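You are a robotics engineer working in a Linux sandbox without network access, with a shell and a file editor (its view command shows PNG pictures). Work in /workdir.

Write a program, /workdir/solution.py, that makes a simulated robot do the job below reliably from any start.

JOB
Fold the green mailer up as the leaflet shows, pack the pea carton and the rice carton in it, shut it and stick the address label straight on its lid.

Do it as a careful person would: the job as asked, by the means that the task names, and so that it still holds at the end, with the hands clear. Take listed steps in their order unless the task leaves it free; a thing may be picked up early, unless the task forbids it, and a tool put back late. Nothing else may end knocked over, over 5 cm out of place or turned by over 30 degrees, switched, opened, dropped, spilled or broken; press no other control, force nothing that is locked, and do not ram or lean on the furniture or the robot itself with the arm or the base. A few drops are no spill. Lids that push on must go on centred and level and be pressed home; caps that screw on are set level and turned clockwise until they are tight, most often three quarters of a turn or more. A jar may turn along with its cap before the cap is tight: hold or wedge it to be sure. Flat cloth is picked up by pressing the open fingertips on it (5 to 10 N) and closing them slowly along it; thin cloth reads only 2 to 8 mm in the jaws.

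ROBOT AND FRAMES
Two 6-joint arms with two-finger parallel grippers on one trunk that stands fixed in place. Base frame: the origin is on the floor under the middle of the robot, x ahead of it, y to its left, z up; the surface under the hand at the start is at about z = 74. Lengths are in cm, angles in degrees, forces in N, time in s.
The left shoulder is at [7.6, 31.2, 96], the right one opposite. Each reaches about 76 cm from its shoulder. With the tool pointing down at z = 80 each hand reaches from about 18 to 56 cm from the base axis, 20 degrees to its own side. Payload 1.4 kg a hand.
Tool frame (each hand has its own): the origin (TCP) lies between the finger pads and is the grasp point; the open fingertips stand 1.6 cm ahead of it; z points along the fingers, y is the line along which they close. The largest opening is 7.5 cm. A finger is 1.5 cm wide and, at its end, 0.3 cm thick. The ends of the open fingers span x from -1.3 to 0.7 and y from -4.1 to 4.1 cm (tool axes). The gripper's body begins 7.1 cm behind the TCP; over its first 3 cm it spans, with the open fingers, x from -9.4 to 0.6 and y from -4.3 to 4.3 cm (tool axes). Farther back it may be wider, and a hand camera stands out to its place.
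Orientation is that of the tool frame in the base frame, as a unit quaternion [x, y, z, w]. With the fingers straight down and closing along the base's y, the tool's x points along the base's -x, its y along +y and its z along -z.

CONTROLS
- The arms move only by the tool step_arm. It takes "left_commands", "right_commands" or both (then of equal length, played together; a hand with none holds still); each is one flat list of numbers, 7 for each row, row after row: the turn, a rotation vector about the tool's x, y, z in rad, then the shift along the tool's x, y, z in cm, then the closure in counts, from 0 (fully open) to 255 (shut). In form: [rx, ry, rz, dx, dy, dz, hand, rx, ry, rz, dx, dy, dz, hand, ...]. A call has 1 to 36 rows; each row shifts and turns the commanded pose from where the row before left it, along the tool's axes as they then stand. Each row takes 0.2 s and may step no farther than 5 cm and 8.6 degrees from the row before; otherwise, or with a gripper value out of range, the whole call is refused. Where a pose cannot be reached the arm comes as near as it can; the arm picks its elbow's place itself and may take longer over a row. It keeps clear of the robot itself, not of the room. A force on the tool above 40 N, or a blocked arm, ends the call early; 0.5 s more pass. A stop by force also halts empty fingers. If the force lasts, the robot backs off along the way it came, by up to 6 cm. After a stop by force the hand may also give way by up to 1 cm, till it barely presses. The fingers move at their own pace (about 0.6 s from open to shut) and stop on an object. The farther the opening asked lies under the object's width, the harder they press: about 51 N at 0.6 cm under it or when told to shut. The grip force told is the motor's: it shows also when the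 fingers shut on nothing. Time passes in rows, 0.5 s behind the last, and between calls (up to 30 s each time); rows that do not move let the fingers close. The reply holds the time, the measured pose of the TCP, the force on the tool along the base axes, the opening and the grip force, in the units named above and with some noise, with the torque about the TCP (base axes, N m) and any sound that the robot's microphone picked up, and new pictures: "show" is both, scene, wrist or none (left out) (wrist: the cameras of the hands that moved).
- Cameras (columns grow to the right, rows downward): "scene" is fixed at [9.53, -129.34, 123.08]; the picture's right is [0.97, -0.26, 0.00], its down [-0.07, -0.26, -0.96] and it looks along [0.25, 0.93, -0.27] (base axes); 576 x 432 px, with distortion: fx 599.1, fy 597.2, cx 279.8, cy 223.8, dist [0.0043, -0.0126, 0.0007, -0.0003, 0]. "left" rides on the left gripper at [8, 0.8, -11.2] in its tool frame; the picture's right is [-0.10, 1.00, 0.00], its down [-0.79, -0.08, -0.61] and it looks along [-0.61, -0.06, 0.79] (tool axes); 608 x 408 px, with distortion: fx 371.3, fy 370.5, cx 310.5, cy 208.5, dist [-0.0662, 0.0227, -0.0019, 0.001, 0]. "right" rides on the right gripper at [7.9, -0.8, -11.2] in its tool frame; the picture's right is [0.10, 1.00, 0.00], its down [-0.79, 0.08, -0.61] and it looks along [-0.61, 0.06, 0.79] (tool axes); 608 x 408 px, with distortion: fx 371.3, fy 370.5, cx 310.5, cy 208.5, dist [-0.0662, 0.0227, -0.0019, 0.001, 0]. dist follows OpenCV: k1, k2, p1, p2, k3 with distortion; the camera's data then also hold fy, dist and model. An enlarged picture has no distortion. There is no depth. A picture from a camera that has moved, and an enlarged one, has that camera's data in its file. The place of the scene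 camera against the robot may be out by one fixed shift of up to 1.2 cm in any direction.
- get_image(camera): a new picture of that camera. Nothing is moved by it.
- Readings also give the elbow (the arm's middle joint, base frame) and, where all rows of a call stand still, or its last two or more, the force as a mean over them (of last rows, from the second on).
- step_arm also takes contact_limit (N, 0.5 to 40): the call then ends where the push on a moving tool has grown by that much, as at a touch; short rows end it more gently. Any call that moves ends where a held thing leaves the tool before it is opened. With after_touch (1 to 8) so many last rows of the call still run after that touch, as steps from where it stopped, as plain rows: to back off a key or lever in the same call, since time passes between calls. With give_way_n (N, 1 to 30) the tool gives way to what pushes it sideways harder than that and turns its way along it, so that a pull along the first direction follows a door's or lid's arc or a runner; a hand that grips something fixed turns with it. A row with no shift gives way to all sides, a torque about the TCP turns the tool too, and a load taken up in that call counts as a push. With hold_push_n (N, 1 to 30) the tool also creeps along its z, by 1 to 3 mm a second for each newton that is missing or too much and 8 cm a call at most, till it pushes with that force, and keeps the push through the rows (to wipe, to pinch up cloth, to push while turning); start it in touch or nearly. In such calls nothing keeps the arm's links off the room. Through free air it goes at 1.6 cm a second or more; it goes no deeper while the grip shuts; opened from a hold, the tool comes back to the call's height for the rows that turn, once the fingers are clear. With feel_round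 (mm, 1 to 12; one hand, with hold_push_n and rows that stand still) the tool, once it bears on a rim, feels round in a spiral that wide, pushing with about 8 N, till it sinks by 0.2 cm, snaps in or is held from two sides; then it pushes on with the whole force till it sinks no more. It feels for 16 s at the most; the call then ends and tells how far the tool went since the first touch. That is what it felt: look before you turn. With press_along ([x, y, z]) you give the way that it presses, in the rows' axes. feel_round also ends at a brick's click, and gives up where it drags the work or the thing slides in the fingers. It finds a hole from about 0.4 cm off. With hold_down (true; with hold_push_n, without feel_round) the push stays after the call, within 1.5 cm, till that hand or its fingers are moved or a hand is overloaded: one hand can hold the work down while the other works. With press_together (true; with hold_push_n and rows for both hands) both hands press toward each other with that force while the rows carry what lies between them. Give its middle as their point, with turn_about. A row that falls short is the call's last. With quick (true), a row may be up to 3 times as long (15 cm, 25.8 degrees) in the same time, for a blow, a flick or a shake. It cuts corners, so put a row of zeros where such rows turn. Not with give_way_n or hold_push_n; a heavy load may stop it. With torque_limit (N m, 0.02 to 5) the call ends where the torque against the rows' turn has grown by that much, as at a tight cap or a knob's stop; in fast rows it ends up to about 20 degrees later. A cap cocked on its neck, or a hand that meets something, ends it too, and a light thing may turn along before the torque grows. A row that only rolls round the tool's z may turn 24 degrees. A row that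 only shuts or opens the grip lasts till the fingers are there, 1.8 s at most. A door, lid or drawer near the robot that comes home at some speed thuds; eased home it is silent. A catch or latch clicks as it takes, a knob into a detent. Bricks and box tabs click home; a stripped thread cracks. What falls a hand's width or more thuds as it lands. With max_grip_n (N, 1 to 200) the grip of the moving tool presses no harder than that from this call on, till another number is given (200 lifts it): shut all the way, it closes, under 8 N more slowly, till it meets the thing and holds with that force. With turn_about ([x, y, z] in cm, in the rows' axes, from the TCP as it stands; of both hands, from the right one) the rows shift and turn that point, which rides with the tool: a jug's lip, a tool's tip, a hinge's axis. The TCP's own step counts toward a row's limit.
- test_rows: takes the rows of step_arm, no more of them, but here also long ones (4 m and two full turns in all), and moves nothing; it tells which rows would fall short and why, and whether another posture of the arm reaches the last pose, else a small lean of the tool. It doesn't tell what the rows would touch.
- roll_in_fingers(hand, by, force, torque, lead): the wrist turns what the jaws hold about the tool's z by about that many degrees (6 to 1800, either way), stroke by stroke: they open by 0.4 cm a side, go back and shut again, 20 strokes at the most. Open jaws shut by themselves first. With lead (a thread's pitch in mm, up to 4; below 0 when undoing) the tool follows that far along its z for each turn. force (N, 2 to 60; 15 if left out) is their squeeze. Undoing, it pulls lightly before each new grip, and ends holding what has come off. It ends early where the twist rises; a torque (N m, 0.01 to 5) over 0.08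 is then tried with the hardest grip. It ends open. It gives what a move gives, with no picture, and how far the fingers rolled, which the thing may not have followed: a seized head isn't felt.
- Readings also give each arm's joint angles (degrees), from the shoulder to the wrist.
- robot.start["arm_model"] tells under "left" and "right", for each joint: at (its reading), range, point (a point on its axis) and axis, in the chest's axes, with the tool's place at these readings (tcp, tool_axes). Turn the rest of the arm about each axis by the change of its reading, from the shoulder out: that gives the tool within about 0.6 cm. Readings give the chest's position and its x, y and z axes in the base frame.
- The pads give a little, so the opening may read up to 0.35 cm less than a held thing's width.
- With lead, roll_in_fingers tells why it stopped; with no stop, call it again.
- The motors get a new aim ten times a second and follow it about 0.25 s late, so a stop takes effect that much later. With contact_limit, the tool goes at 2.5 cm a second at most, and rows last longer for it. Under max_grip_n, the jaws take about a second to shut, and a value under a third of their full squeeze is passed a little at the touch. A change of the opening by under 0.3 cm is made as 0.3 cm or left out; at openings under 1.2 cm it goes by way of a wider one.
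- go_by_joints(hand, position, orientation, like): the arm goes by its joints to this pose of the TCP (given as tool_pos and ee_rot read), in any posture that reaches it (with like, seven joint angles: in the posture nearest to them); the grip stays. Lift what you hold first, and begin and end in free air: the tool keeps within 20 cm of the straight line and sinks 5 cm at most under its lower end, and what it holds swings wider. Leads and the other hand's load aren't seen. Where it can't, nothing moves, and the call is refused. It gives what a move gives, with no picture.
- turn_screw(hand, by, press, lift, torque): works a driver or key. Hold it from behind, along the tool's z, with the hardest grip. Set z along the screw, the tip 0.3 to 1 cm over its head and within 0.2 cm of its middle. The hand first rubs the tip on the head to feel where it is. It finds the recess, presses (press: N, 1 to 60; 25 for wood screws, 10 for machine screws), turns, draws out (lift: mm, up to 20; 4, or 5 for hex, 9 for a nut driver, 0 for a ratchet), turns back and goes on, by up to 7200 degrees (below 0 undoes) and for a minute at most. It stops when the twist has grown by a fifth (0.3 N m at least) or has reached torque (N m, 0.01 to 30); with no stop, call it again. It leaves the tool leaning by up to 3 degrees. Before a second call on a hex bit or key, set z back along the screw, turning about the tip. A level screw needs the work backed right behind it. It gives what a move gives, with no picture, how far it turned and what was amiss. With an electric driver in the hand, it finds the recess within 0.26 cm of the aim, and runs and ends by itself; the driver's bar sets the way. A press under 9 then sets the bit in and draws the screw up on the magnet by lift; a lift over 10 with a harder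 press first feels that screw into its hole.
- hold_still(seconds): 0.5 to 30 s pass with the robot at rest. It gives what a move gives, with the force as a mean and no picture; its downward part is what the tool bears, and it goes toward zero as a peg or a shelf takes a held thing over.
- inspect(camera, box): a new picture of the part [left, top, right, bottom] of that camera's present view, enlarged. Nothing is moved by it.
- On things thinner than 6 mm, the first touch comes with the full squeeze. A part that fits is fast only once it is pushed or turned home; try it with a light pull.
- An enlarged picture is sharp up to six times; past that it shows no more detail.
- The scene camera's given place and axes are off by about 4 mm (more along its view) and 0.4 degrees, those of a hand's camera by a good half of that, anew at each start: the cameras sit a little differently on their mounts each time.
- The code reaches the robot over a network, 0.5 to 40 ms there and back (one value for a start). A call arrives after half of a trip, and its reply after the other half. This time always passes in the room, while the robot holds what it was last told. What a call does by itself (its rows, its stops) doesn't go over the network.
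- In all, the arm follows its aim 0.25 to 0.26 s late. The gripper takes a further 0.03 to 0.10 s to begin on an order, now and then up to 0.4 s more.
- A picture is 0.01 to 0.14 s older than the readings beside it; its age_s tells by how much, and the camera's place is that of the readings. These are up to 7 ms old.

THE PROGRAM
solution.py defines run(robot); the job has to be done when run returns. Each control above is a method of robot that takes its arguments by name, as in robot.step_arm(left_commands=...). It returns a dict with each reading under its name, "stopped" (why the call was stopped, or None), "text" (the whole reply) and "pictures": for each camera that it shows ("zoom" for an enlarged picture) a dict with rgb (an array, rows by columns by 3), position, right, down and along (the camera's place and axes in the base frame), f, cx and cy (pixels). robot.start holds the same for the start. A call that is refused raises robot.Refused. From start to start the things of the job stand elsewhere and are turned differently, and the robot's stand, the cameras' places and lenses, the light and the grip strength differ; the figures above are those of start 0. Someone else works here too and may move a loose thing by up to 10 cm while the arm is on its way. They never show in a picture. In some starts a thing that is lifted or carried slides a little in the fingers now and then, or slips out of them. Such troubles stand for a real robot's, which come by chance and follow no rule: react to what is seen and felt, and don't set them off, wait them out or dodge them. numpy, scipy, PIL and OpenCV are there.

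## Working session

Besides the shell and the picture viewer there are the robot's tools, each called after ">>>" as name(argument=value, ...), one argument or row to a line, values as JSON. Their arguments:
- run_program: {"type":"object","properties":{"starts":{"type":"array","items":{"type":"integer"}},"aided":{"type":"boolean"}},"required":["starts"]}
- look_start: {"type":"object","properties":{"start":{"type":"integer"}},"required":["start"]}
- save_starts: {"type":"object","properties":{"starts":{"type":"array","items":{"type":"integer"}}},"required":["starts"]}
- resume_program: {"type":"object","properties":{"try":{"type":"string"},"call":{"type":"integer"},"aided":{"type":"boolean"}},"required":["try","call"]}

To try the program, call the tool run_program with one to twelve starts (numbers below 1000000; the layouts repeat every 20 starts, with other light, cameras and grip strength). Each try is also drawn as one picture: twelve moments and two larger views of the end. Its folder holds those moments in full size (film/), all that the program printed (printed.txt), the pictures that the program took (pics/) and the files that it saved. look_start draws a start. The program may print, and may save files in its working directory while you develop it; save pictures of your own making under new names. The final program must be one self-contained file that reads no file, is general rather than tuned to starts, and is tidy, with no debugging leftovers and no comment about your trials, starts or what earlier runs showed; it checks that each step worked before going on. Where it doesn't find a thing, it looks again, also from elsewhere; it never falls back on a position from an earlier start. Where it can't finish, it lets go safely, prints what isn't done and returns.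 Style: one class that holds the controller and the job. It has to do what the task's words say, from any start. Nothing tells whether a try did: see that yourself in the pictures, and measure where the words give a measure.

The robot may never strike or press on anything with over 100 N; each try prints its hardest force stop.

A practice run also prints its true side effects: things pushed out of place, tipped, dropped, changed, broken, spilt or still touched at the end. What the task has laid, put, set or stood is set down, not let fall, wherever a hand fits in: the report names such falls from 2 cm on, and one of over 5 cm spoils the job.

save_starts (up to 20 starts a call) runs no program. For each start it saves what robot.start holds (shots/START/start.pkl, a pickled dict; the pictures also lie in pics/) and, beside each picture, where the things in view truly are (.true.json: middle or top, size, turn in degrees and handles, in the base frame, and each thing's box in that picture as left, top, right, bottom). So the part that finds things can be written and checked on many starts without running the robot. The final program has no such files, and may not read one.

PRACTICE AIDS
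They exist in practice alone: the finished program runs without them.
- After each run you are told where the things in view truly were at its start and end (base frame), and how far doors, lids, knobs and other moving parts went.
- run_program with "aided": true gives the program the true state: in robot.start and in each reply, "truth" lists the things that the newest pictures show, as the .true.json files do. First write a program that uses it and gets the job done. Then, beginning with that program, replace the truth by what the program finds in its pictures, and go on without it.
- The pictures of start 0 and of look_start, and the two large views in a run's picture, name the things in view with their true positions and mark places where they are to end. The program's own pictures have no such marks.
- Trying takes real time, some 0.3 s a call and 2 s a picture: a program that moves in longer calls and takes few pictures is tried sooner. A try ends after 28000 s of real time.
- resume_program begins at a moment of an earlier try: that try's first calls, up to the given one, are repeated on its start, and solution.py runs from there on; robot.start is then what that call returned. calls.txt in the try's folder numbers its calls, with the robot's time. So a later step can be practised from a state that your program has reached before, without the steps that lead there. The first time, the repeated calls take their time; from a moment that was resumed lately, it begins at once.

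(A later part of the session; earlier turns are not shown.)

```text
truly, parts that move: green mailer front wall turns from 90 (shut) to 0 (open) degrees: 0 at the start, 0 to 146 on the way, 89.4 at the end; green mailer left inner wall turns from 90 (shut) to 0 (open) degrees: 0 at the start, 0 to 111.1 on the way, 90.8 at the end; green mailer left wall top turns from 90 (shut) to 0 (open) degrees: 0 at the start, -0.2 to 99 on the way, 88.4 at the end; green mailer left outer wall turns from 90 (shut) to 0 (open) degrees: 0 at the start, 0 to 90.5 on the way, 89.5 at the end; green mailer right front ear turns from 90 (shut) to 0 (open) degrees: -0 at the start, -27.5 to 149.9 on the way, 89.5 at the end; green mailer left front ear turns from 90 (shut) to 0 (open) degrees: -0 at the start, -27.5 to 146.6 on the way, 89.5 at the end; green mailer left back ear turns from 90 (shut) to 0 (open) degrees: 0 at the start, -38.6 to 148.8 on the way, 89.6 at the end; green mailer right outer wall turns from 90 (shut) to 0 (open) degrees: 0 at the start, 0 to 90.5 on the way, 89.5 at the end

start 118: the program ran to its end; ended at 860 s after 407 calls; force stops 0; side effects: none; picture: runs/101_start118/film.png
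truly, at the start (base frame, cm): green mailer middle [36.2, 0.7, 74.1], turned -134.0 degrees; pea carton middle [40.9, 46.4, 76.3], turned 170.0 degrees; green mailer inside top [36.5, 0.5, 74.3], turned -134.0 degrees; rice carton middle [38.4, 35.7, 76.3], turned 163.0 degrees; address label middle [31.6, -37.1, 82.4], turned -79.0 degrees; label feeder middle [35.2, -36.4, 78.6], turned -79.0 degrees; green mailer left front ear middle [38.9, 15.9, 74.1], turned to -0.0 degrees (shut 90.0, open 0.0); parcel label board middle [40.1, -35.4, 75.9], turned -79.0 degrees; green mailer front wall middle [29.9, 6.9, 74.1], turned to 0.0 degrees (shut 90.0, open 0.0); green mailer left outer wall middle [45.3, 10.1, 74.1], turned to 0.0 degrees (shut 90.0, open 0.0); green mailer left wall top middle [47.4, 12.2, 74.1], turned to 0.0 degrees (shut 90.0, open 0.0); green mailer left inner wall middle [49.4, 14.3, 74.1], turned to 0.0 degrees (shut 90.0, open 0.0); parcel goods board middle [39.6, 41.1, 75.9], turned 167.0 degrees; green mailer right lid wing middle [41.1, -19.5, 74.1], turned to 0.0 degrees (shut 90.0, open 0.0); green mailer left back ear middle [51.3, 3.8, 74.1], turned to 0.0 degrees (shut 90.0, open 0.0); green mailer right front ear middle [21.1, -2.3, 74.1], turned to -0.0 degrees (shut 90.0, open 0.0)
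truly, at the end (base frame, cm): green mailer middle [52.3, -5.7, 74.1], turned -86.0 degrees; pea carton middle [52.4, -9.1, 75.7], turned -178.0 degrees; green mailer inside top [52.7, -5.7, 74.3], turned -86.0 degrees; rice carton middle [51.5, -1.0, 75.7], turned -177.0 degrees; address label middle [31.6, -37.1, 82.4], turned -79.0 degrees; green mailer right lid wing middle [52.7, -14.8, 81.4], turned to 92.5 degrees (shut 90.0, open 0.0); green mailer left lid wing middle [51.6, 3.4, 81.4], turned to 90.1 degrees (shut 90.0, open 0.0); label feeder middle [35.2, -36.4, 78.6], turned -79.0 degrees; green mailer right wall top middle [52.9, -15.7, 79.5], turned to 90.2 degrees (shut 90.0, open 0.0); green mailer tuck flap middle [46.3, -6.1, 85.8], turned to 48.5 degrees (shut 90.0, open 0.0); green mailer left wall top middle [51.7, 4.3, 79.5], turned to 86.9 degrees (shut 90.0, open 0.0); parcel label board middle [40.1, -35.4, 75.9], turned -79.0 degrees; green mailer right outer wall middle [52.9, -16.1, 76.8], turned to 89.5 degrees (shut 90.0, open 0.0); green mailer left outer wall middle [51.7, 4.6, 76.8], turned to 89.5 degrees (shut 90.0, open 0.0); green mailer lid middle [53.4, -5.7, 82.9], turned to 53.5 degrees (shut 90.0, open 0.0); green mailer front wall middle [46.2, -6.1, 76.8], turned to 90.9 degrees (shut 90.0, open 0.0)
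truly, parts that move: green mailer left front ear turns from 90 (shut) to 0 (open) degrees: -0 at the start, -19.7 to 146.3 on the way, 89.5 at the end; green mailer front wall turns from 90 (shut) to 0 (open) degrees: 0 at the start, 0 to 143.2 on the way, 90.9 at the end; green mailer left outer wall turns from 90 (shut) to 0 (open) degrees: 0 at the start, 0 to 90.5 on the way, 89.5 at the end; green mailer left wall top turns from 90 (shut) to 0 (open) degrees: 0 at the start, -0.7 to 98.1 on the way, 86.9 at the end; green mailer left inner wall turns from 90 (shut) to 0 (open) degrees: 0 at the start, -0.8 to 108.5 on the way, 92.3 at the end; green mailer right lid wing turns from 90 (shut) to 0 (open) degrees: 0 at the start, -6.6 to 165.4 on the way, 92.5 at the end; green mailer left back ear turns from 90 (shut) to 0 (open) degrees: 0 at the start, -36.9 to 146.8 on the way, 89.6 at the end; green mailer right front ear turns from 90 (shut) to 0 (open) degrees: -0 at the start, -19.7 to 147.3 on the way, 89.5 at the end
FAILED shut_lid 0 346
FAILED shut_lid 1 372
FAILED shut_lid 2 405
Not finished: the lid is not shut (the step failed each time); the steps after that are not done.
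```

```bash
cd /workdir; wc -l src/*.py; cat src/e_pack.py
```

```text
  192 src/a_head.py
  264 src/b_ctrl.py
  371 src/c_vis.py
  482 src/d_fold.py
  411 src/e_pack.py
    2 src/z_run.py
 1722 total
    # ------------------------------------------------------------------ packing

    def carton_grip(self, carton):
        """Set the frame under a carton, facing the way that the left hand takes it best; give the hand's axes."""
        choices = []
        for yaw in (carton['yaw'], carton['yaw'] + 180):
            self.set_frame(dict(carton, yaw=yaw), carton['z'] - CARTON[2] / 2)
            for roll in (0, 4, -4, 8, -8, 12, -12, 16, -16):
                axes = rx(roll) @ lean(30)
                misses = [self.shortfall('left', via(point, axes, tip=0)) for point in ((-1, 0, 2), (-2, 0, 10))]
                outward = max(0, carton['y'] - 12 * sind(yaw) - 52)
                choices.append((30 * misses[0][0] + 8 * misses[1][0] + abs(roll) + 2 * abs(misses[0][1][5]) + outward,
                                yaw, roll))
        _, yaw, roll = min(choices)
        self.set_frame(dict(carton, yaw=yaw), carton['z'] - CARTON[2] / 2)
        return rx(roll) @ lean(30)

    def pick_carton(self, kind):
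        """Take a carton across its width and lift it; give its state as it lay, or None."""
        carton = self.find(kind)
        axes = self.carton_grip(carton)
        self.move([via((-3, 0, 15), axes, 7.5, tip=0), via((-1.5, 0, 7), axes, 7.5, rows=4, tip=0)])
        seen = self.see_thing([self.view('left')], kind, carton)
        if not seen or np.hypot(seen['x'] - carton['x'], seen['y'] - carton['y']) > 2.5:
            self.move([via((-3, 0, 15), axes, 7.5, tip=0)])
            return None
        heading = np.degrees(np.arctan2(self.axes[1, 0], self.axes[0, 0]))
        self.set_frame(dict(seen, yaw=heading + (seen['yaw'] - heading + 90) % 180 - 90), seen['z'] - CARTON[2] / 2)
        self.move([via((-1, 0, 5.5), axes, 7.5, tip=0), via((-1, 0, 2), axes, 7.5, rows=4, tip=0)])
        self.move([via((-1, 0, 2), axes, rows=6, tip=0)], grip=25)
        if abs(self.width() - CARTON[1]) > 0.6:
            self.move([via((-1, 0, 2), axes, 7.5, rows=4, tip=0), via((-3, 0, 15), axes, 7.5, tip=0)], grip=200)
            return None
        self.carrying = kind
        self.move([via((-1, 0, 5), axes, rows=3, tip=0), via((-2, 0, 10.5), axes, tip=0)])
        return seen

    def carton_in_hand(self, kind):
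        """How far along the fingers' plane the carried carton lies from where it was taken: shift and pitch."""
        middle = self.origin + self.axes @ MIRROR @ (self.tip() + (1, 0, -0.6))
        guess = dict(x=middle[0], y=middle[1], z=middle[2] - TABLE, yaw=self.mailer['yaw'])
        state, doubt, agreeing = self.fit([self.view(camera) for camera in SLOT], kind, guess,
                                          dict(x=1, y=0.4, z=0.8, yaw=3, pitch=10, roll=5))
        if agreeing < 25 or doubt['pitch'] > 3 or doubt['x'] > 0.4:
            return np.zeros(3), 0.0
        shift = self.axes.T @ (vec(state['x'], state['y'], TABLE + state['z']) - middle)
        return np.clip(shift, -2, 2) * (1, 0, 1), np.clip(state['pitch'], -15, 15)

    def is_packed(self, kind):
        """Whether the carton's top shows inside the mailer."""
        patch = np.array([[(u, v, 3.1) for u in np.arange(-3, 3.1)] for v in np.arange(-8, 8.1, 0.5)])
        for hand in HANDS:
            view = self.view(hand)
            coloured = self.sample(self.colours(view, kind)[1], self.project(view, patch @ self.axes.T + self.origin))
            if (coloured > 0).sum() > 30:
                return True
        return False

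    def pack(self, kind, v, attempt):
        self.use('left')
        self.loose = {}
        if attempt and self.is_packed(kind):
            return True
        self.move([via((-3, -26, 19), lean(10, 0, 30), 7.5)], [ASIDE])
        if self.pick_carton(kind):
            self.set_frame(self.mailer)
            self.move([via((-2.5, -16, 11.5), lean(30), force=(0, 0, 1), tip=0),
                       via((-1.2, v, 10.5), lean(30), rows=3, force=(0, 0, 1), tip=0)])
            if abs(self.width() - CARTON[1]) < 0.6:
                shift, pitch = self.carton_in_hand(kind)
                axes, offset = lean(30 + pitch), ry(-pitch) @ (vec(-1, 0, 0.6) - shift)

                def over(u, z, width=0.0, rows=3, force=0.0):
                    return via(vec(u, v, z) + offset, axes, width, rows=rows, force=(0, 0, force), tip=0)

                self.move([over(0, 7.7, force=1), over(0, 2.6, rows=5, force=1), over(0.4, 1.7, force=-2),
                           over(0.4, 1.7, rows=2, force=-2)])
                self.carrying = None
                self.move([over(0.4, 1.8, 6.5, 4), over(-0.5, 8.5, 6.5)], grip=200)
        self.carrying = None
        self.move(self.rise(self.work, 17, width=7.5), grip=200)
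        self.look()
        return self.is_packed(kind)

    # ------------------------------------------------------------------ shutting

    @staticmethod
    def on_lid(opening, along, ahead, v):
        """A point so far along the lid and so far before its inside, with the lid open by an angle."""
        return vec(6.15 - along * cosd(opening) - ahead * sind(opening), v,
                   5.5 + along * sind(opening) - ahead * cosd(opening))

    def crease_wings(self, attempt):
        """Pinch both wings of the upright lid and turn them forward."""
        def wing(angle, width=0.0, back=0.0, rows=2, down=0.0):
            axes = rz(-angle) @ lean(0, 48, 90)
            point = self.on_lid(90, 7, 2 * sind(angle), -9.3 - 2 * cosd(angle)) - back * axes[:, 2]
            return via(point, axes, width, rows=rows, force=(0, 0, -down))

        wings = [hand + ' wing' for hand in HANDS]
        self.loose = dict.fromkeys(wings, (0, 80))
        start = max(0.0, min(self.mailer.get(name, 0) for name in wings))
        self.both([wing(start, 5, 9), wing(start, 5, 4), wing(start, 5, rows=3), wing(start, rows=4), wing(start)])
        self.both([wing(angle, down=2) for angle in np.linspace(start, 70, 5)[1:]])
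        for first, second in (HANDS, HANDS[::-1]):
            self.move(**{first: [wing(85, down=2), wing(102, down=2), wing(102, down=2, rows=10), wing(85), wing(68)],
                         second: [wing(68, down=2)]})
        self.both([wing(60), wing(60, 4, rows=3), wing(60, 4, 6)])
        self.look(**dict.fromkeys(wings, 54))
        return all(self.mailer[name] > 30 for name in wings)

    def hold_carton(self, work):
        """The other hand holds the packed box down by a carton while the working hand starts on its way."""
        holding = lean(18, 24, 80)
        self.move(work, [via((-5, -15, 16), holding), via((-3, -6.2, 13), holding)])
        self.press(self.other, (-2, -3.4, 3.1), holding, 14, 5)

    def see_wings(self):
        """Measure the wings from straight ahead of the lid, where they show against the table."""
        ahead = via((-4, -2, 23), lean(25), 7.5)
        self.move([via((-5, -12, 23), lean(20, 0, 20), 7.5), ahead, dict(ahead, rows=3)], [ASIDE])
        self.see_mailer([self.view(self.work)], {'lid': (-20, 40), **{hand + ' wing': (40, 110) for hand in HANDS}}, 3, 6)
        self.move([via((-5, -15, 21), lean(15, 5, 50), 7.5)])

    def fold_wing(self, hand, attempt):
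        """Squeeze a wing nearly flat against the lid, so that it springs back to square."""
        self.use(hand)
        self.loose = {}

        def wing(angle, gap, force=0.0, radius=(2.6, 2.0, 3.0)[attempt % 3], out=0.0, rows=3):
            ahead = radius * sind(angle) - 0.15 * cosd(angle)
            point = self.on_lid(90, 7.2, ahead, -9.3 - radius * cosd(angle) - 0.15 * sind(angle) - out)
            return via(point, lean(0, 60, 90), ahead + 0.15 + gap, 1, rows, (0, force * sind(angle), 0))

        self.hold_carton([via((0, -24, 17), lean(5, 45, 90), 4)])
        self.move([wing(48, 1.3, out=8, rows=2), wing(48, 1.6, out=1.7, rows=2), wing(55, 1.6, rows=2),
                   wing(75, 1.5, 3.5), wing(95, 1.3, 6.5), wing(115, 0.8, 7), wing(135, 0.3, 7, 2.9),
                   wing(150, 0, 6, 3.2), wing(160, 0, 6, 3.2)], grip=20)
        squeezed = 0.7 < self.width() < 2.4
        self.wait(2)
        self.move([wing(140, 0.3, 3, 3.2), wing(115, 0.7, 2, 3.2), wing(95, 1.9, 0, 3.2),
                   wing(90, 1.9, 0, 3.2, 2.5, 2), wing(90, 1.9, 0, 3.2, 6, 2)], grip=200)
        self.move(other=self.rise(self.other))
        self.look(**{hand + ' wing': 90 if squeezed else 55})
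        self.see_wings()
        return self.mailer[hand + ' wing'] > 83

    def crease_flap(self, attempt):
        """Pinch the tuck flap from the side and fold it forward, leaning the lid back meanwhile."""
        self.use('right' if self.mailer['y'] < -4 else 'left')
        self.loose = {'flap': (0, 80), 'lid': (-20, 20)}

        def flap(angle, opening=90.0, width=0.0, out=0.0, rows=2, inward=0.0, back=0.0):
            point = self.on_lid(opening, 12 + 2.8 * cosd(angle), 2.8 * sind(angle), -6.2 - out)
            force = inward * vec(cosd(opening), 0, -sind(opening)) + back * vec(sind(opening), 0, cosd(opening))
            return via(point, ry(opening - angle - 90) @ lean(0, 50, 90), width, rows=rows, force=force)

        start = max(0.0, self.mailer.get('flap', 0))
        self.hold_carton([via((2, -22, 21), lean(0, 45, 90), 5)])
        self.move([flap(start, width=5, out=10), flap(start, width=5, out=4), flap(start, width=5, rows=3),
                   flap(start, rows=4), flap(start)])
        pinched = self.width() > 0.1
        if pinched:
            self.move([flap(start + part * (108 - start), 90 + 30 * part, inward=2, back=5 * min(1, 0.3 + 2 * part))
                       for part in np.linspace(0.15, 1, 6)])
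            self.wait(3)
            self.move([flap(88, 108, back=1.5), flap(68, 94), flap(54, 86)])
            start = 54
        self.move([flap(start, 88, 3, rows=4), flap(start, 88, 3, 6)])
        self.move(other=self.rise(self.other))
        self.look(flap=start)
        return pinched

    def lift_lid(self):
        """Hook a lid that has sprung half open under its flap and lean it far back; the other hand holds a side."""
        start = max(90 - self.mailer['lid'], 25)

        def under(opening, ahead=3.5):
            forward = np.interp(opening, (40, 110), (68, 50))
            return via(self.on_lid(opening, 12, ahead, 0), lean(forward, 40, 90), rows=2)

        holding = lean(0, 30, 90)
        self.move([via((-10, -14, 19), lean(35, 40, 90))], [via((-4, -14, 15), holding)])
        self.press(self.other, (-3, -10, LID_TOP), holding, 12, 4)
        self.move([via(self.on_lid(start, 12, 4, 0) + (-8, -4, 2), lean(55, 55, 90)), under(start, 4)]
                  + [under(opening) for opening in np.linspace(start, 125, 7)[1:]])
        self.wait(5)
        self.move([under(opening) for opening in (105, 85, 65, 50)]
                  + [via(self.on_lid(50, 12, 4, 0) + (-7, -7, 1), lean(55, 55, 90)),
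                     via((-10, -18, 19), lean(25, 30, 90))])
        self.move(other=self.rise(self.other))
        self.look(lid=25)

    def carry_lid(self):
        """Astride the lid's ridge, bend the flap under and carry the lid down; give the opening that is left.

        Each step starts from where the fingers have got to, so that the ridge keeps its depth in the jaws.
        """
        def astride(opening, angle, inward=0.0, closing=0.0, wider=0.0, above=0.0):
            forward, ahead = np.clip(56 - opening, 0, 36), 3.1 * sind(angle) - 0.15 * cosd(angle)
            point = self.on_lid(opening, 12 + 3.1 * cosd(angle) + 0.15 * sind(angle) + above, ahead, -2)
            force = inward * vec(cosd(opening), 0, -sind(opening)) - closing * vec(sind(opening), 0, cosd(opening))
            return via(point, lean(forward, 36, 90), (ahead + 0.15) / sind(opening + forward) + wider, 1, 3, force)

        def measured():
            """The lid's opening and the flap's angle, as the two fingertips give them."""
            place, axes = self.pose(self.work)
            front, rear = sorted((self.local(self.work, place + axes @ vec(0, side * self.width() / 2, 1.6))
                                  - self.on_lid(0, 0, 0, 0) for side in (1, -1)), key=lambda tip: tip[0])
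            opening = np.degrees(np.arctan2(rear[2], -rear[0])) - 1
            ahead, _, along = ry(90 - opening) @ front * (-1, 1, 1)
            return opening, np.degrees(np.arctan2(ahead, along - 12)) - 3

        start = np.clip(90 - self.mailer['lid'], 45, 102)
        self.move([via((0, -14, 25), lean(5, 40, 90), 5), astride(start, 55, wider=2.4, above=3.5),
                   astride(start, 55, wider=2.4), astride(start, 75, 3, wider=1.7), astride(start, 92, 5, wider=1.2),
                   astride(start - 2, 104, 6, wider=0.9)], [ASIDE])
        (opening, angle), inward, closing, looked = measured(), 5.5, 2.0, False
        for step in range(14):
            before, goal = opening, min(108 + 4 * step, 116)
            self.move([astride(max(opening - 11, 13), goal, inward, closing)])
            opening, angle = measured()
            if opening < 48 and not looked:
                self.mailer.update(lid=90 - opening, flap=goal)
                self.see_mailer([self.view(self.other), self.view('scene')], {}, 3, 6)
                (opening, angle), looked = measured(), True
            if opening < 16.5:
                break
            inward = np.clip(inward + 0.12 * (goal - angle), 0, np.interp(opening, (20, 60), (3.5, 7)))
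            closing = np.clip(closing + 0.2 * (min(9, before - 14) - before + opening), 1, 5.5)
        return opening

    def shut_lid(self, attempt):
        """Tuck the lid in with one hand and press it home with the other."""
        wings = [hand + ' wing' for hand in HANDS]
        self.loose = {'lid': (0, 90), 'flap': (40, 100)}
        self.use('right' if self.mailer['y'] < -4 else 'left')
        if 36 < self.mailer['lid'] < 66:
            self.lift_lid()
        if attempt and self.mailer['lid'] < 20:
            self.see_wings()
            for hand, wing in zip(HANDS, wings):
                if self.mailer[wing] < 83:
                    self.fold_wing(hand, attempt)
                    self.crease_flap(attempt)
            self.loose = {'lid': (0, 90), 'flap': (40, 100)}
        pressing = lean(5, 36, 90)
        tucked = self.mailer['lid'] >= 66 or self.carry_lid() < 21
        if tucked:
            self.move(other=[via((-2, -13, 15), pressing), via((-2.5, -6.3, 11), pressing),
                             via((-2.5, -6.3, 7.5), pressing, rows=4, force=(0, 0, -2))])
        self.move(self.rise(self.work, 12 if tucked else 22, 3.5, self.width() + 0.8) + [ASIDE])
        if tucked:
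            self.move(other=[via((-2.5, -6.3, LID_TOP), pressing, rows=rows, force=(0, 0, -15)) for rows in (6, 4)])
            self.move(other=self.rise(self.other))
        self.look(lid=90 if tucked else 30, flap=90 if tucked else 70)
        return self.mailer['lid'] > 80

    # ------------------------------------------------------------------ label

    def label_grip(self, v):
        """The lean with which the hand gets at the label's loose end without meeting its own arm."""
        choices = []
        for forward in (45, 35, 25):
            for inward, yaw in ((27, -90), (18, -90), (9, -90), (0, -90), (40, 90), (55, 90), (70, 90)):
                axes, lower = lean(forward, inward, yaw), np.sign(yaw)
                way = [via((-5.5, v, 8), axes, 4, lower), via((-5.5, v, -2), axes, 4, lower),
                       via((-1, v, 1), turn(TWIST_AXIS, -17) @ axes), via((-2, v, 8), axes)]
                miss = max(weight * self.shortfall('right', point)[0] for weight, point in zip((0.3, 1, 1, 0.3), way))
                choices.append((10 * miss + 0.15 * (45 - forward) + 0.05 * abs(inward - 27), (forward, inward, yaw), way))
        choices.sort(key=lambda choice: choice[0])
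        return next((grip for _, grip, way in choices if self.is_free('right', way)), choices[0][1])

    def peel_label(self, v):
        """Pinch the label's loose end at v and twist it off the feeder.

        Gives the hand's inward lean and yaw and where the label's origin lies in the tool, or None.
        """
        label = self.find('label')
        self.set_frame(label, label['z'])
        forward, inward, yaw = self.label_grip(v)
        axes, back, lower = lean(forward, inward, yaw), vec(-sind(forward), 0, cosd(forward)), np.sign(yaw)
        low = -1.4 * cosd(forward) / sind(forward)
        width = min((1.4 - low) / sind(forward), 7.5)
        self.move([via((-5.5, v, 8), axes, width, lower), via((-5.5, v, 2), axes, width, lower, 4)])
        seen = self.see_thing([self.view('right')], 'label', label)
        if not seen or np.hypot(seen['x'] - label['x'], seen['y'] - label['y']) > 2:
            self.move([via((-5.5, v, 10), axes, width, lower)])
            return None
        self.set_frame(seen, seen['z'])
        self.move([via((-5, v, low), axes, width, lower, 2), via((-1.95, v, low), axes, width, lower, 3),
                   via((-1.75, v, 1), axes, width - 1, lower, 4), via(1.4 * back + (0, v, 0), axes, 0.6, rows=5),
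                   via(1.2 * back + (0, v, 0), axes, 0.6, rows=2, force=-back)])
        point = self.tip()
        self.move([via(point, axes, 0.6, rows=2), via(point, axes, rows=7)])
        point, (tcp, tool) = self.tip(), self.pose('right')
        for twist in (-11, -17, -24, 19):
            self.move([via(point + (0, 0, 0.3), turn(TWIST_AXIS, twist) @ axes, rows=5) for _ in range(2)]
                      + [via(point + (0, 0, 1.8), axes, rows=rows) for rows in (5, 2)])
            if self.tip()[2] - point[2] > 1.2:
                self.move([via(point + (-1, 0, 8), axes)])
                return inward, yaw, tool.T @ (self.origin - tcp)
            self.move([via(point, axes, rows=3)])
        self.move([via(point, axes, 2, rows=4), via(point + 5 * back, axes, 2, rows=3), via((-5.5, v, 10), axes, 2)])
        return None

    def label_in_hand(self, origin):
        """The state of the carried label, or None if it isn't there."""
        views, (tcp, tool) = [self.view(camera) for camera in SLOT], self.pose('right')
        x, y, z = tcp + tool @ origin - (0, 0, TABLE)
        state = max((dict(x=x, y=y, z=z, yaw=self.mailer['yaw'] + yaw, pitch=pitch, bend=-max(pitch - 30, 0))
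                     for pitch in range(-30, 61, 10) for yaw in (-12, -6, 0, 6, 12)),
                    key=lambda tried: self.cover(views, 'label', tried) @ (1, -1))
        state = self.fit(views, 'label', state, dict(x=0.8, y=0.8, z=0.6, yaw=8, pitch=12, roll=6, bend=10))[0]
        return state if self.cover(views[:1], 'label', state)[0] > 20 else None

    def stick_label(self, attempt):
        """Lay the label on the lid, far edge first, and press it on with the other hand."""
        self.use('right')
        self.loose = {'lid': (60, 90)}
        self.move([via((-3, -26, 19), lean(10, 0, 20), 7.5)], [ASIDE])
        v = (-2.2, -3.3)[attempt % 2]
        held = self.peel_label(v)
        self.set_frame(self.mailer)
        if not held:
            return False
        inward, yaw, origin = held
        hinge = vec(-1.4, -2, LID_TOP)
        forward = min(range(58, 35, -5), key=lambda angle: -0.05 * angle + sum(
            self.shortfall('right', via(hinge + (-1, v, z), lean(angle, inward, yaw)))[0] for z in (0.5, 8)))
        axes, back = lean(forward, inward, yaw), vec(-sind(forward), 0, cosd(forward))
        self.move([via(hinge + (-1, -12, 11), lean(45, inward, yaw)), via(hinge + (-1, v, 8), axes, rows=6)],
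                  [via((1, -12, 25), lean(0, 27, 85), 7.5)])
        label = self.label_in_hand(origin)
        if label is None:
            self.move([via(hinge + (-1, -14, 12), lean(30, inward, yaw))], [ASIDE])
            return False
        straighten = rx(-np.clip(label['roll'], -8, 8)) @ rz(self.mailer['yaw'] - label['yaw'])
        grip = straighten @ (self.tip() - self.local('right', vec(label['x'], label['y'], TABLE + label['z'])))
        axes = straighten @ axes

        def laid(angle, above=0.0, force=0.0):
            point = hinge + grip + vec(6.15 * (1 - cosd(angle)), 0, 6.15 * sind(angle) + above)
            return via(point, axes, rows=3, force=(0, 0, -force))

        def dab(u, v, axes):
            return [via((u, v, LID_TOP + up), axes, rows=rows, force=(0, 0, -force)) for up, rows, force in (
                (2, 1, 0), (0, 2, 0), (0, 3, 8), (0, 2, 8), (0, 2, 0), (2, 1, 0))]

        pitch, pressing = max(label['pitch'], 0), lean(0, 42, 90)
        self.move([laid(pitch, 1.5)] + [laid(angle, 0.1) for angle in np.linspace(pitch, 0, 4)] + [laid(0, force=1)],
                  [via((3, -8, 15), pressing)])
        self.move(other=dab(3.2, 2, pressing) + dab(0.6, -1.4, pressing))
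        self.press(self.other, (0.8, 2, LID_TOP), pressing, 10, 2)
        point = self.tip()
        self.move([via(point, axes, 1, rows=4), via(point + 4.5 * back, axes, 1, rows=5),
                   via((-10, -12, 15), lean(40, inward, yaw), 1), via((-6, -24, 18), lean(15, 16, 0), 7.5), ASIDE])
        self.move(other=self.rise(self.other, 8))
        for spots in (((3.2, -1.4), (3.2, 5.4), (0.2, 5.4)), ((-3, 5.4), (-3, 2), (-3, -1.4))):
            self.move(other=[point for spot in spots for point in dab(*spot, lean(8, 25, 90))])
        self.move(other=self.rise(self.other))
        self.look()
        x, y, _ = self.origin + self.axes @ hinge
        stuck = self.see_thing([self.view(hand) for hand in HANDS], 'label',
                               dict(x=x, y=y, z=LID_TOP, yaw=self.mailer['yaw']))
        if not stuck or abs(stuck['yaw'] - self.mailer['yaw']) > 10:
            print('The label may not lie straight on the lid.')
        return True

    # ------------------------------------------------------------------ the job

    def steps(self):
        """What isn't done if the step fails, the step with its arguments, and how often it is tried."""
        return [('the blank does not lie ready', self.place_blank, (), 5),
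                ('the front wall is not raised', self.raise_front, (), 3),
                ('the front wall does not stand', self.fold_front, (), 3),
                ('the back wall does not stand', self.fold_back, (), 3),
                ('the right ears are not folded in', self.fold_ears, ('right',), 3),
                ('the left ears are not folded in', self.fold_ears, ('left',), 3),
                ('the left side is not locked', self.fold_side, ('left',), 4),
                ('the right side is not locked', self.fold_side, ('right',), 4),
                ('the pea carton is not packed', self.pack, ('pea', 3.9), 5),
                ('the rice carton is not packed', self.pack, ('rice', -3.9), 5),
                ('the lid wings are not creased', self.crease_wings, (), 3),
                ('the right lid wing is not folded', self.fold_wing, ('right',), 3),
                ('the left lid wing is not folded', self.fold_wing, ('left',), 3),
                ('the tuck flap is not folded', self.crease_flap, (), 3),
                ('the lid is not shut', self.shut_lid, (), 3),
                ('the label is not stuck on', self.stick_label, (), 4)]

    def succeeds(self, step, arguments, attempt):
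        """Try a step once; after a stop, get clear and see where the mailer is."""
        try:
            return step(*arguments, attempt)
        except (RuntimeError, self.robot.Refused):
            self.retreat()
            self.look()
            return False

    def run(self):
        undone = 'the things of the job are not found'
        try:
            self.survey()
            for undone, step, arguments, tries in self.steps():
                if not any(self.succeeds(step, arguments, attempt) for attempt in range(tries)):
                    raise RuntimeError('the step failed each time')
        except (RuntimeError, ValueError, self.robot.Refused) as reason:
            self.retreat()
            print(f'Not finished: {undone} ({reason}); the steps after that are not done.')
```

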